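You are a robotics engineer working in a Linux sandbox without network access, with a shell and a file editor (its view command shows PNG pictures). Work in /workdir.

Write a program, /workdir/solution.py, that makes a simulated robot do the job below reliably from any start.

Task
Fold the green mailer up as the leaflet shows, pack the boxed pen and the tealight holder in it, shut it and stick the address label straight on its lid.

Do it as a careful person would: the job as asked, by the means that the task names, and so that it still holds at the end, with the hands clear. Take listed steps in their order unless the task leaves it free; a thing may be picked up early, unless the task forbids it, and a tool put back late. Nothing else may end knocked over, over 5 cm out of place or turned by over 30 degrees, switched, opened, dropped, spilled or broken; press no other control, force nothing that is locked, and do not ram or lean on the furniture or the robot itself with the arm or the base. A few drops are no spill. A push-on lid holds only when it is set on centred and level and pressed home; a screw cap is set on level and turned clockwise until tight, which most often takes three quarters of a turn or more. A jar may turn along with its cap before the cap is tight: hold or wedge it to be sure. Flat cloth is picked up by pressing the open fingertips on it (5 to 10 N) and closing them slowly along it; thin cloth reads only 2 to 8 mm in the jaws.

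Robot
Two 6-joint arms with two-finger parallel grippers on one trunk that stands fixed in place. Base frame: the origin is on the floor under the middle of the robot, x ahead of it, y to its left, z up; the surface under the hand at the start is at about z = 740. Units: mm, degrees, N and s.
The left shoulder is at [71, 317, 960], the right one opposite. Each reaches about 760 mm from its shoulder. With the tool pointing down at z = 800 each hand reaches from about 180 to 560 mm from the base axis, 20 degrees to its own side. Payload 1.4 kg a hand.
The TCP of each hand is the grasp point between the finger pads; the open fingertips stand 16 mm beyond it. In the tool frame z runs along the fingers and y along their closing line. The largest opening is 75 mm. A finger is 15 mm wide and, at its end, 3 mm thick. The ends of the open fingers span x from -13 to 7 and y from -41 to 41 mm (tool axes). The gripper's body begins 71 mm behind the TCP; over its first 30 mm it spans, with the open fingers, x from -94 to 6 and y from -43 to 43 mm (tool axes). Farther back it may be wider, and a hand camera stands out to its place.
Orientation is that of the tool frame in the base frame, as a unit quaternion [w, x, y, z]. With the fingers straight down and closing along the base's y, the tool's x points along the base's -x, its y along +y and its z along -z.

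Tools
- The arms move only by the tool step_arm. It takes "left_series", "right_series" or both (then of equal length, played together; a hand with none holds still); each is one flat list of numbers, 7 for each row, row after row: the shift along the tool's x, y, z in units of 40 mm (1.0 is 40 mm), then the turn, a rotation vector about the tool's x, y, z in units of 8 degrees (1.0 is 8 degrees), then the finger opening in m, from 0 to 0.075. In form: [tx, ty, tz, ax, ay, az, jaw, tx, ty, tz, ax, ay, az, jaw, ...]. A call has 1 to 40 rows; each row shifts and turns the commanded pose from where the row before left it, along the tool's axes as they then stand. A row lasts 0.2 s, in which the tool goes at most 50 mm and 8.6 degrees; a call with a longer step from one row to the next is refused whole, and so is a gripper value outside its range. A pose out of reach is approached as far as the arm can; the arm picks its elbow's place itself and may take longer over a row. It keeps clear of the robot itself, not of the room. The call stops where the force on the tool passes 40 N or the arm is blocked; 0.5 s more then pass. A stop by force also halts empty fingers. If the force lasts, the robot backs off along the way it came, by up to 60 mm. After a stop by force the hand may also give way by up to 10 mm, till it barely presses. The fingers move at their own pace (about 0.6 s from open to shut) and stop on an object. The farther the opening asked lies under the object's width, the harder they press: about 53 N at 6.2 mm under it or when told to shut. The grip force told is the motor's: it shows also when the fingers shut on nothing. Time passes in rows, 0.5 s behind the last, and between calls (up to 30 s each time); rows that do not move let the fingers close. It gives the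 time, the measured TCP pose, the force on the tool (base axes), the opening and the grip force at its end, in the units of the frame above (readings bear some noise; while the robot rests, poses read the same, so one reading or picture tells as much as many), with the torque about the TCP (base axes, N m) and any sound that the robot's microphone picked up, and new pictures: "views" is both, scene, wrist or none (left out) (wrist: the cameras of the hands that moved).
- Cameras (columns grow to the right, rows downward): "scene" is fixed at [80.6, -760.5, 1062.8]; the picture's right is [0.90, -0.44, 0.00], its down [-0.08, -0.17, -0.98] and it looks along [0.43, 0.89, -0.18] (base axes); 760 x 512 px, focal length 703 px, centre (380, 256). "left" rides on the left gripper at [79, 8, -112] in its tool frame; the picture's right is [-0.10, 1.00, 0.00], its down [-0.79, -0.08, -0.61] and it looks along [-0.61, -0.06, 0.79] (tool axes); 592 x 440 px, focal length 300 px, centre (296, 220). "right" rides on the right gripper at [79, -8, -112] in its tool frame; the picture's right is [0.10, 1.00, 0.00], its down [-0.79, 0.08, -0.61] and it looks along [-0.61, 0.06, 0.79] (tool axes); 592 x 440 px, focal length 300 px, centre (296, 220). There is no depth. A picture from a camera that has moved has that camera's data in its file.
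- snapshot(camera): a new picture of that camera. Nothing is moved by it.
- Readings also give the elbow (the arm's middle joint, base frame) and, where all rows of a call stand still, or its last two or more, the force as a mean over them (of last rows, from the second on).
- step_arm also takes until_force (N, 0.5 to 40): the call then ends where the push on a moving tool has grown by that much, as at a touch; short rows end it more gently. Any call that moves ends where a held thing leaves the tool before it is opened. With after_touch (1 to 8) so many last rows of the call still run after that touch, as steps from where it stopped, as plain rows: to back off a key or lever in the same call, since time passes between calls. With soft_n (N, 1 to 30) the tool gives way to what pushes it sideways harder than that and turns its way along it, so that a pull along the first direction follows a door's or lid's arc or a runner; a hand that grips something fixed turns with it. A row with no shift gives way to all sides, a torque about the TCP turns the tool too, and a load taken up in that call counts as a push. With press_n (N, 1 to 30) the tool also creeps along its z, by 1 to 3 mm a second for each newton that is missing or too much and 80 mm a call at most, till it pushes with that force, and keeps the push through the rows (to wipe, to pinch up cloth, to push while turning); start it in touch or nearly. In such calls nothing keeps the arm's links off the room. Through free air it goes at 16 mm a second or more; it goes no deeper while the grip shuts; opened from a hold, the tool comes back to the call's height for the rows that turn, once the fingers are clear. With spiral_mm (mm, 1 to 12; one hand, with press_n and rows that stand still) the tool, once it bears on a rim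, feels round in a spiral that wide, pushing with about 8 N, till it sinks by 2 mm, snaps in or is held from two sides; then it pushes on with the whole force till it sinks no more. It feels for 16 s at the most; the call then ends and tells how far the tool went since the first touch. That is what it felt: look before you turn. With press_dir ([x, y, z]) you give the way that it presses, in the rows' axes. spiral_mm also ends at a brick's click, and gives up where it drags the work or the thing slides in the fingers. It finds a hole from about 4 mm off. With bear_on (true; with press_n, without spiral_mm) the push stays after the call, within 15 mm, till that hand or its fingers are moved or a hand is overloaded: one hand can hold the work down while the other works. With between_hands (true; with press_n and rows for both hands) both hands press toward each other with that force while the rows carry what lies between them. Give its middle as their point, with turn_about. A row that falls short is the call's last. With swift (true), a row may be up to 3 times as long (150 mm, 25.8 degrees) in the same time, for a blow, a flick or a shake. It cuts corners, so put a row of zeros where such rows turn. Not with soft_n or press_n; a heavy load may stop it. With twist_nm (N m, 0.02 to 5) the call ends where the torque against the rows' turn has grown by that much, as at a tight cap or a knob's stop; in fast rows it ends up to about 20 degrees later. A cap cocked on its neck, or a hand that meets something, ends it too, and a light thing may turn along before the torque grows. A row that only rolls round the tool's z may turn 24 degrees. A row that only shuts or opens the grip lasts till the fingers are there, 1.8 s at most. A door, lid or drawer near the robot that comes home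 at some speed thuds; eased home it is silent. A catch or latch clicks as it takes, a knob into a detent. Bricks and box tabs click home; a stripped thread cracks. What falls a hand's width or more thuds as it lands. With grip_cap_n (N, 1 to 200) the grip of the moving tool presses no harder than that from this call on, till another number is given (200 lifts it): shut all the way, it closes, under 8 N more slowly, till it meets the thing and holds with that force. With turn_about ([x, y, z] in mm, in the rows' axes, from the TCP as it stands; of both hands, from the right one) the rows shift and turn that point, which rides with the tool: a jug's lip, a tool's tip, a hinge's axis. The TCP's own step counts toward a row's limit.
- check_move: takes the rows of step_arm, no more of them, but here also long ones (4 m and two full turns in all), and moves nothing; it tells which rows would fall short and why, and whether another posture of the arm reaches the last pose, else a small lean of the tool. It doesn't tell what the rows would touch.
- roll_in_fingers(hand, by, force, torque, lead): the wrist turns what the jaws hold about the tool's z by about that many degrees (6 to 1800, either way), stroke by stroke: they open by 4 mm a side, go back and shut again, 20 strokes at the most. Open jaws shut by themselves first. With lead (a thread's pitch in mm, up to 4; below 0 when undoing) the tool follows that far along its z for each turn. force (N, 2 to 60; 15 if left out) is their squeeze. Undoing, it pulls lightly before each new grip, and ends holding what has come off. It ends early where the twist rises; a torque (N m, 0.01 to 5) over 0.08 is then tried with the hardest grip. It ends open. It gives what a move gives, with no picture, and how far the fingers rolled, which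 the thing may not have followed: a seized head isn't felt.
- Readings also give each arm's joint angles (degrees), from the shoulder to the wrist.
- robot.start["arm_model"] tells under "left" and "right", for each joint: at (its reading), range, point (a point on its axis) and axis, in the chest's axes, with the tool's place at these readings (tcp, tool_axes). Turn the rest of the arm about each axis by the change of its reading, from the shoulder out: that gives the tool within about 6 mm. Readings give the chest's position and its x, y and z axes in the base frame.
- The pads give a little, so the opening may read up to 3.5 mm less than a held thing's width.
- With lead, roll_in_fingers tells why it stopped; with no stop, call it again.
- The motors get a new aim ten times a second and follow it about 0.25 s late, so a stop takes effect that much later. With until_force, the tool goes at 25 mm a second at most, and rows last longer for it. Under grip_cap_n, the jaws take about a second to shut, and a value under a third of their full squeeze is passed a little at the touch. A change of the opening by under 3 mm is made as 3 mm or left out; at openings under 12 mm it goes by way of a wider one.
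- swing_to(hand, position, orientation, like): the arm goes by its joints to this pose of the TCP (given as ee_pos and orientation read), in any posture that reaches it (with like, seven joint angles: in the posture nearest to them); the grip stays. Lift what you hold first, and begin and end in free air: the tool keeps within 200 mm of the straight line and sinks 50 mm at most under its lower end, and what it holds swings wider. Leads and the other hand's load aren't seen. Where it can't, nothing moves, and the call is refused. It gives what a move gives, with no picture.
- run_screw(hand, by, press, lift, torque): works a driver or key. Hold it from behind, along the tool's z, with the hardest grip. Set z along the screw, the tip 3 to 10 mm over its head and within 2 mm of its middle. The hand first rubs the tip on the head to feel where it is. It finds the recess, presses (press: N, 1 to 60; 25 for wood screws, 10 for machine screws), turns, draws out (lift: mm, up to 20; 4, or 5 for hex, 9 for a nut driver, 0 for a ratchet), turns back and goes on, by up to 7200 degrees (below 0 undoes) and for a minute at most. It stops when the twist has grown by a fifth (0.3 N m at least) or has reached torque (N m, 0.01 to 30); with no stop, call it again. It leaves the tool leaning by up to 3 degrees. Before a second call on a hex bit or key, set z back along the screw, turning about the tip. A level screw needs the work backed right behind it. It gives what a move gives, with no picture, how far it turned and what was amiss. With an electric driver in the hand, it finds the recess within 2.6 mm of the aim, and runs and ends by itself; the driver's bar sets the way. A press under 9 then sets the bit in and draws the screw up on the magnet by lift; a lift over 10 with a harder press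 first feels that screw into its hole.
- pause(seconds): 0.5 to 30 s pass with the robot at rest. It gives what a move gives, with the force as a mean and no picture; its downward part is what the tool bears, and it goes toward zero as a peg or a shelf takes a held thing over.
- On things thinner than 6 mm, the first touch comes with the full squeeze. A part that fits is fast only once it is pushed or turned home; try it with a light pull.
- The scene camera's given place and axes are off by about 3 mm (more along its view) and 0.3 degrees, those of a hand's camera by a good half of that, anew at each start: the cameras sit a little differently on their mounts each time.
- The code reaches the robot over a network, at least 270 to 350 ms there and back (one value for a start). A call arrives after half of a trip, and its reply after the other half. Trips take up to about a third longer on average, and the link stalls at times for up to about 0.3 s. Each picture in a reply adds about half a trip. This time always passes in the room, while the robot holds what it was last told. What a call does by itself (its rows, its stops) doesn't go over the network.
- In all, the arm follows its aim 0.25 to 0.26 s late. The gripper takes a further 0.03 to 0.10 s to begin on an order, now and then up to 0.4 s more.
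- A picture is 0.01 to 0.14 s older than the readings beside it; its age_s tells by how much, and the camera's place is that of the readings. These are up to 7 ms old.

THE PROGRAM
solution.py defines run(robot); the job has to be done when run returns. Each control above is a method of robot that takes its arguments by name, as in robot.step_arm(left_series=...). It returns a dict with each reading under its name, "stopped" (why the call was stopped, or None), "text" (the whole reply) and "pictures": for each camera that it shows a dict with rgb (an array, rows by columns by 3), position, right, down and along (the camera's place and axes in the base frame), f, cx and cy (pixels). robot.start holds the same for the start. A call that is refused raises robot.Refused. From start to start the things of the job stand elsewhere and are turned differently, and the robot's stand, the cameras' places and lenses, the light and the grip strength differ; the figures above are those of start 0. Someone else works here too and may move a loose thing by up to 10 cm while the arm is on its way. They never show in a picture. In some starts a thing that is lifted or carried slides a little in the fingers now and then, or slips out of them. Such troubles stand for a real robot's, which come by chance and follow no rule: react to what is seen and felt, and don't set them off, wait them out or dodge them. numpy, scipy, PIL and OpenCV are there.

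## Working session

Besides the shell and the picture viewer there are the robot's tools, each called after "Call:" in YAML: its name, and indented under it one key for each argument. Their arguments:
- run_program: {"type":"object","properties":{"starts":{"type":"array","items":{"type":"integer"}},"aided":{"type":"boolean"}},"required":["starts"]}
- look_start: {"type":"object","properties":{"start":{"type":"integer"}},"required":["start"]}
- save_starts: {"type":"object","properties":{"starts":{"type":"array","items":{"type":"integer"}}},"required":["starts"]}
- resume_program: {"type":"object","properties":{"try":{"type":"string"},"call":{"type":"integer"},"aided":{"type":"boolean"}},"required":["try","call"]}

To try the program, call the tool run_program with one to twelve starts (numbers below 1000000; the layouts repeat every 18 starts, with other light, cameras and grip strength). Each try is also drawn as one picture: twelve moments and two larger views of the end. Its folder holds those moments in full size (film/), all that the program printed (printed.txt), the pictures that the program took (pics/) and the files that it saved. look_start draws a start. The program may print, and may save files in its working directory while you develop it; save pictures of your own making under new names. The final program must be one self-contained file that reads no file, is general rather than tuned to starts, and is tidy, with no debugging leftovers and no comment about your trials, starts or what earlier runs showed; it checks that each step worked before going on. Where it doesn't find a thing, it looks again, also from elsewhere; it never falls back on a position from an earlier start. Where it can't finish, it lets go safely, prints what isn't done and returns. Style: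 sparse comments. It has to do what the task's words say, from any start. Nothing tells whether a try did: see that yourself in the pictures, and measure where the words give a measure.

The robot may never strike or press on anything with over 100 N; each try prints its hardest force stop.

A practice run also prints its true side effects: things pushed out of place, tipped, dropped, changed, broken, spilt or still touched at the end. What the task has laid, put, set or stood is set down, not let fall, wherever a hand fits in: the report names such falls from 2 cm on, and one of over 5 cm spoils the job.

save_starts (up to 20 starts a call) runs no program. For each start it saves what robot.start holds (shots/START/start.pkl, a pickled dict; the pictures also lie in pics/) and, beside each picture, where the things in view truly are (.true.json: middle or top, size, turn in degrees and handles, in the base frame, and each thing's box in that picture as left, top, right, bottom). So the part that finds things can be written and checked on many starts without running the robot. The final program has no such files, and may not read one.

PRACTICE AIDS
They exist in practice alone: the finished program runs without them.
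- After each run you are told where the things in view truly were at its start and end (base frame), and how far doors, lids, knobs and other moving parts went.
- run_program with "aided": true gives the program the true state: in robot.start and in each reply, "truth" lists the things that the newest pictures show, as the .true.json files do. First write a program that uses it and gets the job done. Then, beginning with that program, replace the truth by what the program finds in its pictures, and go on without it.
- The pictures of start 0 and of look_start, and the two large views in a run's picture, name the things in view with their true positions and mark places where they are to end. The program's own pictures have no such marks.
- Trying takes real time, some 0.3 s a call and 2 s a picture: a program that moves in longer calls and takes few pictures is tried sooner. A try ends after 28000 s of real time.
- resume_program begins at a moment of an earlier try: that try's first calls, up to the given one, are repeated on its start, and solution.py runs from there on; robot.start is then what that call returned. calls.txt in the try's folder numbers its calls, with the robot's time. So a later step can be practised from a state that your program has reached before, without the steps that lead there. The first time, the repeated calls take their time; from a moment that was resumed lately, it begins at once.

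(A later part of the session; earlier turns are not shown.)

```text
truly, at the end (base frame, mm): green mailer middle [375.0, -19.0, 741.0], turned -93.0 degrees; address label middle [375.0, -41.0, 810.0], turned -93.0 degrees; label feeder middle [408.0, -435.0, 777.0], turned -89.0 degrees; green mailer right wall top middle [369.0, -114.0, 811.0], turned to 80.3 degrees (shut 90.0, open 0.0); order board middle [481.0, 300.0, 744.0], turned -168.0 degrees; green mailer right front ear middle [336.0, -112.0, 775.0], turned to 89.5 degrees (shut 90.0, open 0.0); green mailer right outer wall middle [369.0, -117.0, 776.0], turned to 89.7 degrees (shut 90.0, open 0.0); green mailer right inner wall middle [369.0, -110.0, 778.0], turned to 99.0 degrees (shut 90.0, open 0.0); green mailer left wall top middle [380.0, 76.0, 811.0], turned to 81.5 degrees (shut 90.0, open 0.0); green mailer left outer wall middle [380.0, 80.0, 776.0], turned to 89.7 degrees (shut 90.0, open 0.0); green mailer left inner wall middle [380.0, 72.0, 778.0], turned to 97.8 degrees (shut 90.0, open 0.0); green mailer left lid wing middle [381.0, 62.0, 783.0], turned to 103.1 degrees (shut 90.0, open 0.0); green mailer lid middle [375.0, -19.0, 808.0], turned to 91.3 degrees (shut 90.0, open 0.0); green mailer front wall middle [315.0, -15.0, 776.0], turned to 89.3 degrees (shut 90.0, open 0.0); green mailer tuck flap middle [318.0, -15.0, 775.0], turned to 88.3 degrees (shut 90.0, open 0.0); green mailer back wall middle [433.0, -22.0, 776.0], turned to 91.0 degrees (shut 90.0, open 0.0)
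truly, parts that move: green mailer left inner wall turns from 90 (shut) to 0 (open) degrees: 0 at the start, 0 to 104.7 on the way, 97.8 at the end; green mailer left wall top turns from 90 (shut) to 0 (open) degrees: 0 at the start, 0 to 99.1 on the way, 81.5 at the end; green mailer left back ear turns from 90 (shut) to 0 (open) degrees: 0 at the start, -33.3 to 172 on the way, 89.5 at the end; green mailer front wall turns from 90 (shut) to 0 (open) degrees: 0 at the start, 0 to 157.2 on the way, 89.3 at the end; green mailer left outer wall turns from 90 (shut) to 0 (open) degrees: -0 at the start, -0.2 to 90.4 on the way, 89.7 at the end; green mailer right front ear turns from 90 (shut) to 0 (open) degrees: -0 at the start, -53.8 to 171.5 on the way, 89.5 at the end; green mailer left lid wing turns from 90 (shut) to 0 (open) degrees: 0 at the start, -0.9 to 172 on the way, 103.1 at the end; green mailer right outer wall turns from 90 (shut) to 0 (open) degrees: -0 at the start, -0.1 to 90.4 on the way, 89.7 at the end
The mailer is packed, shut and labelled.

start 416: the program ran to its end; ended at 947 s after 305 calls; force stops 0; side effects: none; picture: runs/112_start416/film.png
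truly, at the start (base frame, mm): green mailer middle [485.0, 122.0, 741.0], turned -62.0 degrees; boxed pen middle [605.0, 439.0, 758.0], turned -80.0 degrees; green mailer inside top [489.0, 124.0, 743.0], turned -62.0 degrees; tealight holder middle [518.0, 407.0, 759.0], turned -82.0 degrees; address label middle [456.0, -284.0, 815.0], turned -97.0 degrees; green mailer front wall middle [403.0, 77.0, 741.0], turned to 0.0 degrees (shut 90.0, open 0.0); green mailer right front ear middle [462.0, -29.0, 741.0], turned to -0.0 degrees (shut 90.0, open 0.0); green mailer left front ear middle [347.0, 185.0, 741.0], turned to -0.0 degrees (shut 90.0, open 0.0); green mailer left inner wall middle [387.0, 305.0, 741.0], turned to 0.0 degrees (shut 90.0, open 0.0); green mailer right outer wall middle [548.0, 5.0, 741.0], turned to -0.0 degrees (shut 90.0, open 0.0); green mailer right wall top middle [566.0, -29.0, 741.0], turned to 0.0 degrees (shut 90.0, open 0.0); green mailer left outer wall middle [422.0, 239.0, 741.0], turned to -0.0 degrees (shut 90.0, open 0.0); green mailer left wall top middle [404.0, 272.0, 741.0], turned to 0.0 degrees (shut 90.0, open 0.0); green mailer right inner wall middle [584.0, -62.0, 741.0], turned to 0.0 degrees (shut 90.0, open 0.0); label feeder middle [496.0, -289.0, 777.0], turned -97.0 degrees; green mailer back wall middle [568.0, 166.0, 741.0], turned to -0.0 degrees (shut 90.0, open 0.0)
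truly, at the end (base frame, mm): green mailer middle [416.0, 36.0, 741.0], turned -81.0 degrees; address label middle [417.0, 20.0, 810.0], turned -81.0 degrees; green mailer left wall top middle [402.0, 130.0, 811.0], turned to 81.5 degrees (shut 90.0, open 0.0); label feeder middle [496.0, -288.0, 777.0], turned -97.0 degrees; green mailer left outer wall middle [401.0, 134.0, 776.0], turned to 89.7 degrees (shut 90.0, open 0.0); green mailer left inner wall middle [402.0, 127.0, 778.0], turned to 97.8 degrees (shut 90.0, open 0.0); green mailer left lid wing middle [405.0, 117.0, 783.0], turned to 103.1 degrees (shut 90.0, open 0.0); order board middle [555.0, 432.0, 744.0], turned -82.0 degrees; green mailer right wall top middle [431.0, -58.0, 811.0], turned to 82.6 degrees (shut 90.0, open 0.0); green mailer right front ear middle [398.0, -63.0, 775.0], turned to 89.5 degrees (shut 90.0, open 0.0); green mailer lid middle [417.0, 36.0, 808.0], turned to 91.3 degrees (shut 90.0, open 0.0); green mailer right outer wall middle [431.0, -61.0, 776.0], turned to 89.6 degrees (shut 90.0, open 0.0); green mailer front wall middle [358.0, 27.0, 776.0], turned to 89.3 degrees (shut 90.0, open 0.0); green mailer tuck flap middle [361.0, 28.0, 775.0], turned to 88.3 degrees (shut 90.0, open 0.0); green mailer right inner wall middle [430.0, -54.0, 777.0], turned to 96.8 degrees (shut 90.0, open 0.0); green mailer back wall middle [474.0, 45.0, 776.0], turned to 91.0 degrees (shut 90.0, open 0.0)
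truly, parts that move: green mailer front wall turns from 90 (shut) to 0 (open) degrees: 0 at the start, -0.1 to 152.9 on the way, 89.3 at the end; green mailer right front ear turns from 90 (shut) to 0 (open) degrees: -0 at the start, -40.2 to 171.6 on the way, 89.5 at the end; green mailer left front ear turns from 90 (shut) to 0 (open) degrees: -0 at the start, -39.8 to 172 on the way, 89.5 at the end; green mailer left inner wall turns from 90 (shut) to 0 (open) degrees: 0 at the start, 0 to 104.3 on the way, 97.8 at the end; green mailer right outer wall turns from 90 (shut) to 0 (open) degrees: -0 at the start, -0 to 90.4 on the way, 89.6 at the end; green mailer right wall top turns from 90 (shut) to 0 (open) degrees: 0 at the start, 0 to 97.9 on the way, 82.6 at the end; green mailer left outer wall turns from 90 (shut) to 0 (open) degrees: -0 at the start, -0.5 to 90.4 on the way, 89.7 at the end; green mailer left wall top turns from 90 (shut) to 0 (open) degrees: 0 at the start, 0 to 99.4 on the way, 81.5 at the end
The mailer is packed, shut and labelled.

start 418: the program ran to its end; ended at 894 s after 279 calls; force stops 0; side effects: none; picture: runs/112_start418/film.png
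truly, at the start (base frame, mm): green mailer middle [321.0, 66.0, 741.0], turned -67.0 degrees; boxed pen middle [326.0, 496.0, 758.0], turned -36.0 degrees; green mailer inside top [325.0, 67.0, 743.0], turned -67.0 degrees; tealight holder middle [287.0, 413.0, 759.0], turned -38.0 degrees; address label middle [301.0, -356.0, 815.0], turned -84.0 degrees; green mailer front wall middle [235.0, 30.0, 741.0], turned to 0.0 degrees (shut 90.0, open 0.0); green mailer right front ear middle [283.0, -82.0, 741.0], turned to -0.0 degrees (shut 90.0, open 0.0); green mailer right outer wall middle [373.0, -57.0, 741.0], turned to -0.0 degrees (shut 90.0, open 0.0); order board middle [296.0, 457.0, 744.0], turned -38.0 degrees; green mailer left back ear middle [360.0, 213.0, 741.0], turned to 0.0 degrees (shut 90.0, open 0.0); green mailer left lid wing middle [449.0, 241.0, 741.0], turned to 0.0 degrees (shut 90.0, open 0.0); green mailer right wall top middle [387.0, -92.0, 741.0], turned to 0.0 degrees (shut 90.0, open 0.0); green mailer left inner wall middle [241.0, 258.0, 741.0], turned to 0.0 degrees (shut 90.0, open 0.0); green mailer left front ear middle [190.0, 142.0, 741.0], turned to -0.0 degrees (shut 90.0, open 0.0); green mailer left wall top middle [255.0, 223.0, 741.0], turned to 0.0 degrees (shut 90.0, open 0.0); green mailer back wall middle [408.0, 102.0, 741.0], turned to -0.0 degrees (shut 90.0, open 0.0)
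truly, at the end (base frame, mm): green mailer middle [417.0, 38.0, 741.0], turned -82.0 degrees; address label middle [419.0, 19.0, 810.0], turned -82.0 degrees; label feeder middle [340.0, -352.0, 777.0], turned -84.0 degrees; order board middle [296.0, 457.0, 744.0], turned -38.0 degrees; green mailer left wall top middle [404.0, 133.0, 811.0], turned to 80.3 degrees (shut 90.0, open 0.0); green mailer left outer wall middle [404.0, 136.0, 776.0], turned to 89.7 degrees (shut 90.0, open 0.0); green mailer left inner wall middle [405.0, 129.0, 778.0], turned to 99.0 degrees (shut 90.0, open 0.0); green mailer left lid wing middle [407.0, 119.0, 783.0], turned to 103.1 degrees (shut 90.0, open 0.0); green mailer right wall top middle [430.0, -56.0, 811.0], turned to 80.8 degrees (shut 90.0, open 0.0); green mailer lid middle [418.0, 38.0, 808.0], turned to 91.2 degrees (shut 90.0, open 0.0); green mailer right outer wall middle [431.0, -59.0, 776.0], turned to 89.7 degrees (shut 90.0, open 0.0); green mailer front wall middle [359.0, 30.0, 776.0], turned to 89.3 degrees (shut 90.0, open 0.0); green mailer tuck flap middle [362.0, 31.0, 775.0], turned to 88.4 degrees (shut 90.0, open 0.0); green mailer right inner wall middle [430.0, -52.0, 778.0], turned to 98.5 degrees (shut 90.0, open 0.0); green mailer back wall middle [475.0, 46.0, 776.0], turned to 91.1 degrees (shut 90.0, open 0.0)
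truly, parts that move: green mailer front wall turns from 90 (shut) to 0 (open) degrees: 0 at the start, 0 to 155.3 on the way, 89.3 at the end; green mailer right front ear turns from 90 (shut) to 0 (open) degrees: -0 at the start, -48.2 to 172 on the way, 89.5 at the end; green mailer right outer wall turns from 90 (shut) to 0 (open) degrees: -0 at the start, -0.1 to 90.4 on the way, 89.7 at the end; green mailer left back ear turns from 90 (shut) to 0 (open) degrees: 0 at the start, -35 to 171 on the way, 89.5 at the end; green mailer left lid wing turns from 90 (shut) to 0 (open) degrees: 0 at the start, -22.4 to 172 on the way, 103.1 at the end; green mailer right wall top turns from 90 (shut) to 0 (open) degrees: 0 at the start, 0 to 99.2 on the way, 80.8 at the end; green mailer left inner wall turns from 90 (shut) to 0 (open) degrees: 0 at the start, 0 to 110.5 on the way, 99 at the end; green mailer left front ear turns from 90 (shut) to 0 (open) degrees: -0 at the start, -48.3 to 172 on the way, 89.5 at the end
The mailer is packed, shut and labelled.

start 420: the program ran to its end; ended at 877 s after 279 calls; force stops 0; side effects: none; picture: runs/112_start420/film.png
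truly, at the start (base frame, mm): green mailer middle [393.0, -124.0, 741.0], turned -71.0 degrees; boxed pen middle [396.0, 350.0, 758.0], turned 18.0 degrees; green mailer inside top [397.0, -123.0, 743.0], turned -71.0 degrees; tealight holder middle [439.0, 269.0, 759.0], turned 16.0 degrees; address label middle [424.0, -467.0, 815.0], turned -68.0 degrees; green mailer left inner wall middle [327.0, 73.0, 741.0], turned to 0.0 degrees (shut 90.0, open 0.0); green mailer left wall top middle [339.0, 38.0, 741.0], turned to 0.0 degrees (shut 90.0, open 0.0); green mailer right front ear middle [345.0, -268.0, 741.0], turned to -0.0 degrees (shut 90.0, open 0.0); green mailer front wall middle [305.0, -154.0, 741.0], turned to 0.0 degrees (shut 90.0, open 0.0); green mailer left outer wall middle [351.0, 2.0, 741.0], turned to -0.0 degrees (shut 90.0, open 0.0); green mailer right outer wall middle [436.0, -250.0, 741.0], turned to -0.0 degrees (shut 90.0, open 0.0); green mailer left back ear middle [442.0, 20.0, 741.0], turned to 0.0 degrees (shut 90.0, open 0.0); green mailer right wall top middle [448.0, -286.0, 741.0], turned to 0.0 degrees (shut 90.0, open 0.0); green mailer left front ear middle [267.0, -38.0, 741.0], turned to -0.0 degrees (shut 90.0, open 0.0); green mailer right inner wall middle [460.0, -321.0, 741.0], turned to 0.0 degrees (shut 90.0, open 0.0); green mailer right back ear middle [519.0, -209.0, 741.0], turned to 0.0 degrees (shut 90.0, open 0.0)
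truly, at the end (base frame, mm): green mailer middle [387.0, -12.0, 741.0], turned -92.0 degrees; address label middle [384.0, -31.0, 810.0], turned -92.0 degrees; order board middle [409.0, 302.0, 744.0], turned 16.0 degrees; label feeder middle [461.0, -452.0, 777.0], turned -68.0 degrees; green mailer right wall top middle [383.0, -107.0, 811.0], turned to 85.1 degrees (shut 90.0, open 0.0); green mailer right front ear middle [350.0, -106.0, 775.0], turned to 89.5 degrees (shut 90.0, open 0.0); green mailer left wall top middle [390.0, 83.0, 811.0], turned to 80.6 degrees (shut 90.0, open 0.0); green mailer right outer wall middle [383.0, -110.0, 776.0], turned to 89.6 degrees (shut 90.0, open 0.0); green mailer right inner wall middle [384.0, -103.0, 777.0], turned to 94.2 degrees (shut 90.0, open 0.0); green mailer right lid wing middle [385.0, -98.0, 782.0], turned to 92.1 degrees (shut 90.0, open 0.0); green mailer left outer wall middle [390.0, 87.0, 776.0], turned to 89.7 degrees (shut 90.0, open 0.0); green mailer left inner wall middle [389.0, 80.0, 778.0], turned to 98.7 degrees (shut 90.0, open 0.0); green mailer left lid wing middle [390.0, 69.0, 783.0], turned to 103.1 degrees (shut 90.0, open 0.0); green mailer lid middle [387.0, -12.0, 808.0], turned to 91.2 degrees (shut 90.0, open 0.0); green mailer front wall middle [327.0, -10.0, 776.0], turned to 89.3 degrees (shut 90.0, open 0.0); green mailer tuck flap middle [330.0, -10.0, 775.0], turned to 88.4 degrees (shut 90.0, open 0.0)
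truly, parts that move: green mailer left inner wall turns from 90 (shut) to 0 (open) degrees: 0 at the start, 0 to 110 on the way, 98.7 at the end; green mailer left wall top turns from 90 (shut) to 0 (open) degrees: 0 at the start, 0 to 98.6 on the way, 80.6 at the end; green mailer right front ear turns from 90 (shut) to 0 (open) degrees: -0 at the start, -38.5 to 172 on the way, 89.5 at the end; green mailer front wall turns from 90 (shut) to 0 (open) degrees: 0 at the start, -0.1 to 152.2 on the way, 89.3 at the end; green mailer left outer wall turns from 90 (shut) to 0 (open) degrees: -0 at the start, -0.2 to 90.4 on the way, 89.7 at the end; green mailer right outer wall turns from 90 (shut) to 0 (open) degrees: -0 at the start, -0 to 90.4 on the way, 89.6 at the end; green mailer left back ear turns from 90 (shut) to 0 (open) degrees: 0 at the start, -35.7 to 172 on the way, 89.5 at the end; green mailer right wall top turns from 90 (shut) to 0 (open) degrees: 0 at the start, 0 to 99.5 on the way, 85.1 at the end
The mailer is packed, shut and labelled.

start 423: the program ran to its end; ended at 915 s after 288 calls; force stops 0; side effects: none; picture: runs/112_start423/film.png
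truly, at the start (base frame, mm): green mailer middle [417.0, -16.0, 741.0], turned -117.0 degrees; boxed pen middle [621.0, 412.0, 758.0], turned -131.0 degrees; green mailer inside top [421.0, -18.0, 743.0], turned -117.0 degrees; tealight holder middle [541.0, 458.0, 759.0], turned -133.0 degrees; address label middle [436.0, -338.0, 815.0], turned -69.0 degrees; label feeder middle [474.0, -324.0, 777.0], turned -69.0 degrees; green mailer right inner wall middle [321.0, -201.0, 741.0], turned to 0.0 degrees (shut 90.0, open 0.0); green mailer right wall top middle [339.0, -168.0, 741.0], turned to 0.0 degrees (shut 90.0, open 0.0); green mailer right outer wall middle [356.0, -134.0, 741.0], turned to -0.0 degrees (shut 90.0, open 0.0); green mailer right back ear middle [443.0, -166.0, 741.0], turned to 0.0 degrees (shut 90.0, open 0.0); green mailer right lid wing middle [530.0, -202.0, 741.0], turned to 0.0 degrees (shut 90.0, open 0.0); green mailer right front ear middle [280.0, -82.0, 741.0], turned to -0.0 degrees (shut 90.0, open 0.0); order board middle [584.0, 446.0, 744.0], turned -133.0 degrees
truly, at the end (base frame, mm): green mailer middle [417.0, 40.0, 741.0], turned -83.0 degrees; address label middle [418.0, 20.0, 810.0], turned -83.0 degrees; label feeder middle [471.0, -333.0, 777.0], turned -63.0 degrees; green mailer left wall top middle [406.0, 135.0, 811.0], turned to 86.6 degrees (shut 90.0, open 0.0); green mailer left outer wall middle [405.0, 138.0, 776.0], turned to 89.6 degrees (shut 90.0, open 0.0); green mailer left inner wall middle [406.0, 131.0, 777.0], turned to 92.8 degrees (shut 90.0, open 0.0); green mailer left lid wing middle [409.0, 121.0, 783.0], turned to 103.1 degrees (shut 90.0, open 0.0); green mailer right wall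 top middle [429.0, -54.0, 811.0], turned to 81.5 degrees (shut 90.0, open 0.0); green mailer right front ear middle [396.0, -58.0, 775.0], turned to 89.5 degrees (shut 90.0, open 0.0); green mailer lid middle [418.0, 41.0, 808.0], turned to 91.2 degrees (shut 90.0, open 0.0); green mailer right outer wall middle [429.0, -57.0, 776.0], turned to 89.7 degrees (shut 90.0, open 0.0); green mailer front wall middle [358.0, 33.0, 776.0], turned to 89.3 degrees (shut 90.0, open 0.0); green mailer right inner wall middle [428.0, -50.0, 778.0], turned to 97.8 degrees (shut 90.0, open 0.0); green mailer tuck flap middle [361.0, 34.0, 775.0], turned to 88.4 degrees (shut 90.0, open 0.0); order board middle [584.0, 446.0, 744.0], turned -133.0 degrees; green mailer back wall middle [475.0, 48.0, 776.0], turned to 91.1 degrees (shut 90.0, open 0.0)
truly, parts that move: green mailer right inner wall turns from 90 (shut) to 0 (open) degrees: 0 at the start, 0 to 108.9 on the way, 97.8 at the end; green mailer right wall top turns from 90 (shut) to 0 (open) degrees: 0 at the start, 0 to 98.3 on the way, 81.5 at the end; green mailer right outer wall turns from 90 (shut) to 0 (open) degrees: -0 at the start, -0.1 to 90.4 on the way, 89.7 at the end; green mailer right back ear turns from 90 (shut) to 0 (open) degrees: 0 at the start, -37.4 to 172 on the way, 89.5 at the end; green mailer right lid wing turns from 90 (shut) to 0 (open) degrees: 0 at the start, -1.7 to 172 on the way, 91.9 at the end; green mailer right front ear turns from 90 (shut) to 0 (open) degrees: -0 at the start, -30.5 to 172 on the way, 89.5 at the end; green mailer back wall turns from 90 (shut) to 0 (open) degrees: -0 at the start, -0 to 143.6 on the way, 91.1 at the end; green mailer front wall turns from 90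 (shut) to 0 (open) degrees: 0 at the start, 0 to 150 on the way, 89.3 at the end
The mailer is packed, shut and labelled.

start 425: the program ran to its end; ended at 906 s after 271 calls; force stops 0; side effects: none; picture: runs/112_start425/film.png
truly, at the start (base frame, mm): green mailer middle [393.0, -164.0, 741.0], turned -57.0 degrees; boxed pen middle [536.0, 209.0, 758.0], turned -145.0 degrees; green mailer inside top [396.0, -162.0, 743.0], turned -57.0 degrees; tealight holder middle [470.0, 273.0, 759.0], turned -147.0 degrees; address label middle [280.0, -463.0, 815.0], turned -92.0 degrees; green mailer front wall middle [314.0, -215.0, 741.0], turned to 0.0 degrees (shut 90.0, open 0.0); green mailer right front ear middle [381.0, -316.0, 741.0], turned to -0.0 degrees (shut 90.0, open 0.0); green mailer right outer wall middle [465.0, -276.0, 741.0], turned to -0.0 degrees (shut 90.0, open 0.0); green mailer right wall top middle [485.0, -308.0, 741.0], turned to 0.0 degrees (shut 90.0, open 0.0); label feeder middle [320.0, -465.0, 777.0], turned -92.0 degrees; green mailer left front ear middle [250.0, -112.0, 741.0], turned to -0.0 degrees (shut 90.0, open 0.0); green mailer right inner wall middle [505.0, -340.0, 741.0], turned to 0.0 degrees (shut 90.0, open 0.0); green mailer back wall middle [472.0, -114.0, 741.0], turned to -0.0 degrees (shut 90.0, open 0.0); green mailer right back ear middle [536.0, -217.0, 741.0], turned to 0.0 degrees (shut 90.0, open 0.0); green mailer left outer wall middle [321.0, -53.0, 741.0], turned to -0.0 degrees (shut 90.0, open 0.0); green mailer left wall top middle [300.0, -21.0, 741.0], turned to 0.0 degrees (shut 90.0, open 0.0)
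truly, at the end (base frame, mm): green mailer middle [364.0, -46.0, 741.0], turned -96.0 degrees; address label middle [363.0, -66.0, 810.0], turned -98.0 degrees; label feeder middle [320.0, -465.0, 777.0], turned -92.0 degrees; green mailer right wall top middle [354.0, -140.0, 811.0], turned to 83.2 degrees (shut 90.0, open 0.0); green mailer right outer wall middle [354.0, -144.0, 776.0], turned to 89.6 degrees (shut 90.0, open 0.0); green mailer right inner wall middle [354.0, -136.0, 777.0], turned to 96.1 degrees (shut 90.0, open 0.0); green mailer right lid wing middle [356.0, -131.0, 782.0], turned to 92.0 degrees (shut 90.0, open 0.0); order board middle [515.0, 251.0, 744.0], turned -145.0 degrees; green mailer left wall top middle [373.0, 49.0, 811.0], turned to 82.6 degrees (shut 90.0, open 0.0); green mailer lid middle [364.0, -46.0, 808.0], turned to 91.3 degrees (shut 90.0, open 0.0); green mailer left outer wall middle [374.0, 52.0, 776.0], turned to 89.6 degrees (shut 90.0, open 0.0); green mailer left inner wall middle [373.0, 45.0, 777.0], turned to 96.7 degrees (shut 90.0, open 0.0); green mailer front wall middle [305.0, -40.0, 776.0], turned to 89.3 degrees (shut 90.0, open 0.0); green mailer tuck flap middle [308.0, -40.0, 775.0], turned to 88.3 degrees (shut 90.0, open 0.0); green mailer left lid wing middle [373.0, 35.0, 783.0], turned to 103.1 degrees (shut 90.0, open 0.0); green mailer back wall middle [422.0, -52.0, 776.0], turned to 91.0 degrees (shut 90.0, open 0.0)
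truly, parts that move: green mailer front wall turns from 90 (shut) to 0 (open) degrees: 0 at the start, -0.1 to 156.2 on the way, 89.3 at the end; green mailer right front ear turns from 90 (shut) to 0 (open) degrees: -0 at the start, -51 to 172 on the way, 89.5 at the end; green mailer right outer wall turns from 90 (shut) to 0 (open) degrees: -0 at the start, -0 to 90.4 on the way, 89.6 at the end; green mailer right wall top turns from 90 (shut) to 0 (open) degrees: 0 at the start, -0.1 to 96.7 on the way, 83.2 at the end; green mailer left front ear turns from 90 (shut) to 0 (open) degrees: -0 at the start, -50.6 to 172 on the way, 89.5 at the end; green mailer right inner wall turns from 90 (shut) to 0 (open) degrees: 0 at the start, -0.1 to 100.7 on the way, 96.1 at the end; green mailer back wall turns from 90 (shut) to 0 (open) degrees: -0 at the start, -0 to 142.4 on the way, 91 at the end; green mailer right back ear turns from 90 (shut) to 0 (open) degrees: 0 at the start, -1.1 to 168.7 on the way, 89.5 at the end
The mailer is packed, shut and labelled.

start 426: the program ran to its end; ended at 894 s after 277 calls; force stops 0; side effects: none; picture: runs/112_start426/film.png
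truly, at the start (base frame, mm): green mailer middle [382.0, -54.0, 741.0], turned -66.0 degrees; boxed pen middle [489.0, 251.0, 758.0], turned -166.0 degrees; green mailer inside top [386.0, -53.0, 743.0], turned -66.0 degrees; tealight holder middle [451.0, 335.0, 759.0], turned -168.0 degrees; address label middle [368.0, -435.0, 815.0], turned -89.0 degrees; green mailer left inner wall middle [298.0, 136.0, 741.0], turned to 0.0 degrees (shut 90.0, open 0.0); green mailer left wall top middle [313.0, 102.0, 741.0], turned to 0.0 degrees (shut 90.0, open 0.0); green mailer left back ear middle [417.0, 94.0, 741.0], turned to 0.0 degrees (shut 90.0, open 0.0); green mailer left outer wall middle [328.0, 67.0, 741.0], turned to -0.0 degrees (shut 90.0, open 0.0); green mailer front wall middle [296.0, -92.0, 741.0], turned to 0.0 degrees (shut 90.0, open 0.0); green mailer right front ear middle [346.0, -203.0, 741.0], turned to -0.0 degrees (shut 90.0, open 0.0); green mailer left lid wing middle [506.0, 123.0, 741.0], turned to 0.0 degrees (shut 90.0, open 0.0); order board middle [479.0, 300.0, 744.0], turned -168.0 degrees; green mailer left front ear middle [249.0, 20.0, 741.0], turned to -0.0 degrees (shut 90.0, open 0.0); green mailer right outer wall middle [435.0, -176.0, 741.0], turned to -0.0 degrees (shut 90.0, open 0.0); green mailer right wall top middle [451.0, -211.0, 741.0], turned to 0.0 degrees (shut 90.0, open 0.0)
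truly, at the end (base frame, mm): green mailer middle [376.0, -27.0, 741.0], turned -92.0 degrees; address label middle [376.0, -46.0, 810.0], turned -91.0 degrees; label feeder middle [408.0, -435.0, 777.0], turned -89.0 degrees; green mailer right wall top middle [373.0, -122.0, 811.0], turned to 80.7 degrees (shut 90.0, open 0.0); order board middle [485.0, 301.0, 744.0], turned -167.0 degrees; green mailer right front ear middle [340.0, -121.0, 775.0], turned to 89.5 degrees (shut 90.0, open 0.0); green mailer right outer wall middle [373.0, -125.0, 776.0], turned to 89.7 degrees (shut 90.0, open 0.0); green mailer right inner wall middle [373.0, -118.0, 778.0], turned to 98.6 degrees (shut 90.0, open 0.0); green mailer right lid wing middle [375.0, -113.0, 782.0], turned to 91.8 degrees (shut 90.0, open 0.0); green mailer left wall top middle [380.0, 68.0, 810.0], turned to 92.2 degrees (shut 90.0, open 0.0); green mailer left outer wall middle [380.0, 71.0, 776.0], turned to 89.6 degrees (shut 90.0, open 0.0); green mailer left inner wall middle [379.0, 64.0, 776.0], turned to 87.2 degrees (shut 90.0, open 0.0); green mailer left lid wing middle [380.0, 54.0, 783.0], turned to 103.2 degrees (shut 90.0, open 0.0); green mailer lid middle [377.0, -27.0, 808.0], turned to 91.3 degrees (shut 90.0, open 0.0); green mailer front wall middle [317.0, -25.0, 776.0], turned to 89.3 degrees (shut 90.0, open 0.0); green mailer tuck flap middle [320.0, -25.0, 775.0], turned to 88.4 degrees (shut 90.0, open 0.0)
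truly, parts that move: green mailer left inner wall turns from 90 (shut) to 0 (open) degrees: 0 at the start, 0 to 108.4 on the way, 87.2 at the end; green mailer left wall top turns from 90 (shut) to 0 (open) degrees: 0 at the start, 0 to 99.1 on the way, 92.2 at the end; green mailer left back ear turns from 90 (shut) to 0 (open) degrees: 0 at the start, -34.5 to 171.7 on the way, 89.5 at the end; green mailer left outer wall turns from 90 (shut) to 0 (open) degrees: -0 at the start, -1.9 to 90.4 on the way, 89.6 at the end; green mailer front wall turns from 90 (shut) to 0 (open) degrees: 0 at the start, 0 to 155.4 on the way, 89.3 at the end; green mailer right front ear turns from 90 (shut) to 0 (open) degrees: -0 at the start, -48.1 to 172 on the way, 89.5 at the end; green mailer left lid wing turns from 90 (shut) to 0 (open) degrees: 0 at the start, -2.2 to 172 on the way, 103.2 at the end; green mailer left front ear turns from 90 (shut) to 0 (open) degrees: -0 at the start, -47.6 to 172 on the way, 89.5 at the end
The mailer is packed, shut and labelled.
```

```bash
cd /workdir && cp solution.py old/solution_run112.py && for s in 308 310 312 315 317 318 416 418 420 423 425 426; do echo "== $s"; cat runs/112_start$s/printed.txt; grep -i -E "stop|left the tool|short" runs/112_start$s/calls.txt | cut -c1-220 | head -8; done; python3 tmp/contents.py 112
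```

```text
== 308
The mailer is packed, shut and labelled.
== 310
The mailer is packed, shut and labelled.
== 312
The mailer is packed, shut and labelled.
== 315
The mailer is packed, shut and labelled.
== 317
The mailer is packed, shut and labelled.
== 318
The mailer is packed, shut and labelled.
== 416
The mailer is packed, shut and labelled.
== 418
The mailer is packed, shut and labelled.
== 420
The mailer is packed, shut and labelled.
== 423
The mailer is packed, shut and labelled.
== 425
The mailer is packed, shut and labelled.
== 426
The mailer is packed, shut and labelled.
```

View /tmp/m.png

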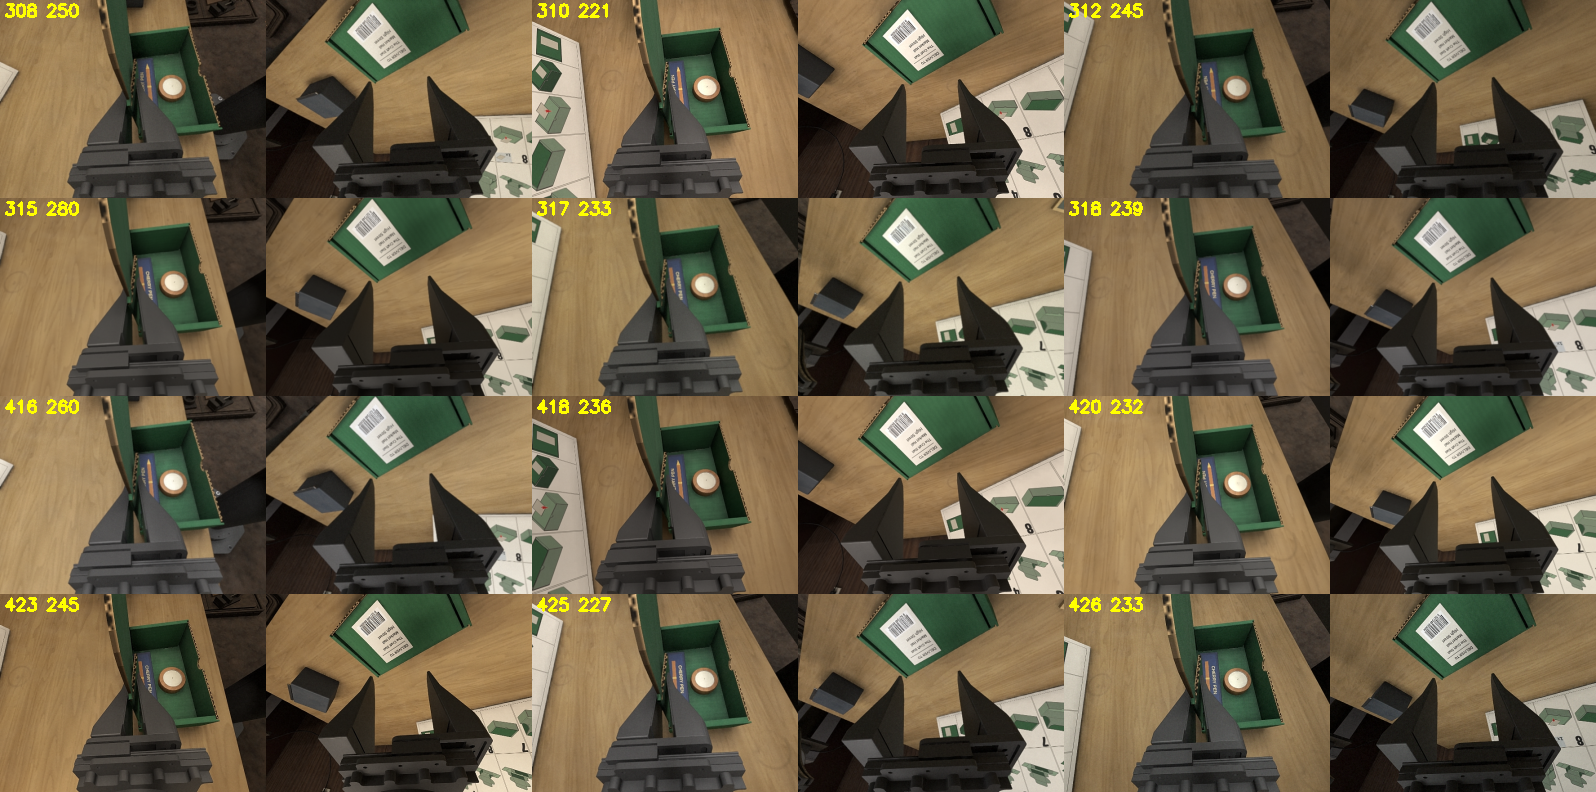

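```bash
cd /workdir && ls runs/112_start315 && head -5 runs/112_start315/calls.txt | cut -c1-250; cat tr.py | head -40; for s in 308 310 312 315 317 318 416 418 420 423 425 426; do echo "== $s"; awk '{ $1=""; print }' runs/112_start$s/calls.txt | grep -v -E "^ *$" | grep -i -E "force|block|left the|fell|refus|thud" | cut -c1-200 | head -5; done
```

```text
calls.txt
film
film.png
pics
printed.txt
solution.py
1 4.2 s step_arm
2 6.4 s step_arm
3 10.6 s step_arm
4 17.5 s step_arm
5 21.9 s step_arm
"""tr.py run start [from [to]] : compact view of a trace."""
import sys,re
L=open('/workdir/runs/%03d_start%s/trace.txt'%(int(sys.argv[1]),sys.argv[2])).read().split('\n');a=int(sys.argv[3]) if len(sys.argv)>3 else 0;b=int(sys.argv[4]) if len(sys.argv)>4 else 9999;n=0
for l in L:
    m=re.match(r'(\d+) (\w+)',l)
    if m: n=int(m[1])
    if not a<=n<=b or 'stops so far' in l or 'MOVED' in l and n>160 and ('pen' in l or 'tea' in l or 'address' in l): continue
    l=re.sub(r' [LR][ti]=\d+/\d+','',l)
    if m and m[2] in('approach','settle','park') and '=' not in l and 'tilt' not in l: continue
    if l.startswith('   see') and '=' not in l and '>' not in l:
        e=[float(x) for x in re.search(r'\[(.*)\]',l)[1].split()]
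        if max(map(abs,e))<3: continue
    print(re.sub(r' \d\.\ds| g0(?= )','',l)[:170].replace('plan plan_','').rstrip())
== 308
== 310
== 312
== 315
== 317
== 318
== 416
== 418
== 420
== 423
== 425
== 426
```

```bash
cd /workdir && cat src/90_run.py && sed -n 1,60p src/00_head.py
```

```text
# ---------------------------------------------------------------- the job


def pack_pen(rig):
    """The mailer first goes to where it can be packed, shut and labelled."""
    slant = min(SLANTS, key=functools.partial(awkward, rig))
    far_round = [label_scene(rig, slant + (5, 0, 0), 'left')] if slant[0] > 90 else []
    arrange(rig, [('left', pack_scenes() + shut_scenes() + far_round)], OPEN_BOX, [side_hold])
    pack(rig, PEN)


STEPS = [('find the things', survey), ('raise the back wall', raise_back), ('raise the front wall', raise_front),
         ('fold the first side wall', first_side), ('fold the second side wall', second_side),
         ('pack the pen', pack_pen), ('pack the tealight holder', lambda rig: pack(rig, TEALIGHT)),
         ('shut the lid', close_lid), ('stick on the label', label), ('clear the hands', lambda rig: rig.park(*SIDE))]


def withdraw(rig):
    """Lets go of everything but the label, and takes the hands away."""
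    rig.holder = None
    with contextlib.suppress(Failed):
        put_back(rig)
    for side in SIDE:
        jaw = 0 if side == 'right' and rig.slant is not None else min(rig.gap(side) + 25, 75)
        for back, up in ((55, 0), (30, 40), (0, 55), (0, 0)) * bool(apart(rig.aim(side), PARK[side])[0] > 40):
            with contextlib.suppress(Failed):
                rig.let_go(side, jaw, back, up, grip_cap_n=200)
                break
    for side in 2 * list(SIDE):
        with contextlib.suppress(Failed):
            rig.park(side)


def attempt(rig, step, tries=4):
    for k in range(tries):
        try:
            if k and rig.desk and rig.slant is None:
                review(rig)
            return step(rig)
        except (Failed, ValueError) as trouble:
            print('Trouble:', trouble)
            withdraw(rig)
    raise Failed


def run(robot):
    rig = Rig(robot)
    for k, (_, step) in enumerate(STEPS):
        try:
            attempt(rig, step)
        except Failed:
            with contextlib.suppress(Failed):
                if rig.slant is not None:
                    return_label(rig)
            withdraw(rig)
            print('Not done:', '; '.join(name for name, _ in STEPS[k:]))
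            return
    print('The mailer is packed, shut and labelled.')
"""Folds the green mailer, packs the pen and the tealight holder, shuts it and labels it."""
import contextlib
import copy
import functools
import itertools
import re

import cv2
import numpy as np
from scipy import ndimage
from scipy.optimize import least_squares
from scipy.sparse.csgraph import dijkstra
from scipy.spatial.transform import Rotation

DESK = 740.0
UP, FREE = np.array([0.0, 0.0, 1.0]), np.zeros(3)


class Failed(Exception):
    pass


class FellShort(Failed):
    pass


def vec(*a):
    return np.array(a, float)


def unit(v):
    return v / np.linalg.norm(v)


def cosd(a):
    return np.cos(np.radians(a))


def sind(a):
    return np.sin(np.radians(a))


def atan2d(y, x):
    return np.degrees(np.arctan2(y, x))


def rx(a):
    c, s = cosd(a), sind(a)
    return np.array([[1, 0, 0], [0, c, -s], [0, s, c]])


def ry(a):
    c, s = cosd(a), sind(a)
    return np.array([[c, 0, s], [0, 1, 0], [-s, 0, c]])


def rz(a):
    c, s = cosd(a), sind(a)
    return np.array([[c, -s, 0], [s, c, 0], [0, 0, 1]])
```

```bash
cd /workdir && awk '{print $4,$5,$6,$7,$8,$9}' runs/112_start315/calls.txt | sort | uniq -c; tail -5 runs/112_start315/calls.txt; ls runs/112_start315/pics | grep png | tr '\n' ' '; echo; ls runs/112_start423/pics | grep png | tr '\n' ' '; ls runs/112_start423/film; ls runs/112_start315/film
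```

```text
      8 snapshot     
    318 step_arm     
322 1025.7 s step_arm
323 1034.7 s step_arm
324 1035.8 s step_arm
325 1037.7 s step_arm
326 1041.0 s step_arm
000_left.png 000_right.png 000_scene.png 004_left.png 005_left.png 007_left.png 008_left.png 010_left.png 011_left.png 013_left.png 014_left.png 016_left.png 017_left.png 019_left.png 020_right.png 022_right.png 023_right.png 025_right.png 026_right.png 028_right.png 030_right.png 032_right.png 033_right.png 035_right.png 036_right.png 038_right.png 039_scene.png 040_left.png 040_scene.png 041_right.png 041_scene.png 045_left.png 045_right.png 045_scene.png 047_left.png 047_scene.png 048_right.png 048_scene.png 051_left.png 051_right.png 051_scene.png 053_left.png 053_scene.png 054_right.png 054_scene.png 057_left.png 057_right.png 057_scene.png 059_left.png 059_scene.png 060_right.png 060_scene.png 063_left.png 063_right.png 063_scene.png 065_left.png 065_scene.png 066_right.png 066_scene.png 069_left.png 069_right.png 069_scene.png 071_left.png 071_scene.png 072_right.png 072_scene.png 075_left.png 075_right.png 075_scene.png 076_left.png 076_scene.png 078_left.png 078_right.png 078_scene.png 081_left.png 081_right.png 081_scene.png 082_left.png 082_right.png 082_scene.png 085_left.png 085_right.png 085_scene.png 086_left.png 086_right.png 086_scene.png 089_left.png 089_right.png 089_scene.png 090_left.png 090_right.png 090_scene.png 093_left.png 093_right.png 093_scene.png 094_left.png 094_right.png 094_scene.png 097_left.png 097_right.png 097_scene.png 098_left.png 098_right.png 098_scene.png 112_right.png 112_scene.png 113_right.png 113_scene.png 114_right.png 114_scene.png 115_right.png 115_scene.png 116_right.png 116_scene.png 117_right.png 117_scene.png 119_left.png 119_right.png 119_scene.png 122_left.png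 122_right.png 122_scene.png 123_left.png 123_right.png 123_scene.png 135_scene.png 136_right.png 137_right.png 137_scene.png 145_right.png 145_scene.png 146_left.png 149_left.png 149_scene.png 151_left.png 151_scene.png 152_left.png 152_scene.png 154_left.png 154_scene.png 156_right.png 156_scene.png 158_right.png 158_scene.png 159_right.png 159_scene.png 160_left.png 160_right.png 160_scene.png 163_left.png 163_right.png 163_scene.png 164_left.png 164_right.png 164_scene.png 167_left.png 167_right.png 167_scene.png 170_left.png 170_right.png 170_scene.png 173_right.png 173_scene.png 185_left.png 185_scene.png 188_left.png 188_scene.png 189_left.png 189_scene.png 193_left.png 193_scene.png 195_left.png 195_scene.png 196_left.png 196_scene.png 198_left.png 198_right.png 198_scene.png 201_left.png 201_right.png 201_scene.png 202_left.png 202_right.png 202_scene.png 205_left.png 205_right.png 205_scene.png 206_left.png 206_right.png 206_scene.png 209_left.png 209_scene.png 224_right.png 224_scene.png 228_right.png 228_scene.png 230_right.png 230_scene.png 232_right.png 232_scene.png 233_right.png 233_scene.png 235_right.png 235_scene.png 237_left.png 238_left.png 245_left.png 245_scene.png 255_left.png 255_scene.png 256_left.png 257_left.png 264_left.png 264_scene.png 269_left.png 269_scene.png 271_right.png 271_scene.png 274_left.png 274_right.png 274_scene.png 279_right.png 279_scene.png 280_left.png 280_right.png 280_scene.png 285_right.png 285_scene.png 286_left.png 286_scene.png 287_right.png 287_scene.png 298_right.png 298_scene.png 299_left.png 301_right.png 301_scene.png 305_right.png 305_scene.png 306_left.png 307_right.png 307_scene.png 312_right.png 314_left.png 314_scene.png 319_left.png 324_left.png 335_left.png 335_scene.png 
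000_left.png 000_right.png 000_scene.png 004_left.png 005_left.png 007_left.png 008_left.png 010_left.png 011_left.png 013_left.png 014_left.png 016_left.png 017_left.png 019_left.png 020_right.png 022_right.png 023_right.png 025_right.png 026_right.png 028_right.png 029_right.png 031_right.png 032_right.png 034_right.png 035_right.png 037_right.png 038_scene.png 039_left.png 039_scene.png 040_right.png 040_scene.png 044_left.png 044_right.png 044_scene.png 045_left.png 045_scene.png 047_left.png 047_right.png 047_scene.png 050_left.png 050_right.png 050_scene.png 051_left.png 051_right.png 051_scene.png 054_left.png 054_right.png 054_scene.png 055_left.png 055_right.png 055_scene.png 058_left.png 058_right.png 058_scene.png 059_left.png 059_right.png 059_scene.png 062_left.png 062_right.png 062_scene.png 063_left.png 063_right.png 063_scene.png 066_left.png 066_right.png 066_scene.png 067_left.png 067_right.png 067_scene.png 082_right.png 082_scene.png 083_right.png 083_scene.png 084_right.png 084_scene.png 085_right.png 085_scene.png 086_right.png 086_scene.png 087_right.png 087_scene.png 089_left.png 089_right.png 089_scene.png 092_left.png 092_right.png 092_scene.png 093_left.png 093_right.png 093_scene.png 105_scene.png 106_right.png 107_right.png 107_scene.png 115_right.png 115_scene.png 116_left.png 119_left.png 119_scene.png 121_left.png 121_scene.png 122_left.png 122_scene.png 124_left.png 124_scene.png 126_right.png 126_scene.png 128_right.png 128_scene.png 129_right.png 129_scene.png 130_left.png 130_right.png 130_scene.png 133_left.png 133_right.png 133_scene.png 134_left.png 134_right.png 134_scene.png 137_left.png 137_right.png 137_scene.png 140_left.png 140_right.png 140_scene.png 143_right.png 143_scene.png 155_left.png 155_scene.png 160_left.png 160_scene.png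 164_left.png 164_scene.png 166_left.png 166_scene.png 167_left.png 167_scene.png 169_left.png 169_right.png 169_scene.png 172_left.png 172_right.png 172_scene.png 173_left.png 173_right.png 173_scene.png 176_left.png 176_right.png 176_scene.png 177_left.png 177_right.png 177_scene.png 180_left.png 180_scene.png 193_right.png 193_scene.png 195_right.png 195_scene.png 197_right.png 197_scene.png 198_right.png 198_scene.png 200_right.png 200_scene.png 202_left.png 203_left.png 211_left.png 211_scene.png 221_left.png 221_scene.png 222_left.png 223_left.png 230_left.png 230_scene.png 234_left.png 234_scene.png 236_right.png 236_scene.png 239_left.png 239_right.png 239_scene.png 244_right.png 244_scene.png 245_left.png 245_right.png 245_scene.png 250_right.png 250_scene.png 251_left.png 251_scene.png 252_right.png 252_scene.png 263_right.png 263_scene.png 264_left.png 266_right.png 266_scene.png 270_right.png 270_scene.png 271_left.png 272_right.png 272_scene.png 275_right.png 277_left.png 277_scene.png 281_left.png 286_left.png 297_left.png 297_scene.png 00_0s.png
01_132s.png
02_238s.png
03_392s.png
04_441s.png
05_527s.png
06_604s.png
07_668s.png
08_737s.png
09_771s.png
10_815s.png
11_915s.png
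00_0s.png
01_175s.png
02_384s.png
03_500s.png
04_588s.png
05_645s.png
06_717s.png
07_846s.png
08_874s.png
09_896s.png
10_944s.png
11_1041s.png
```

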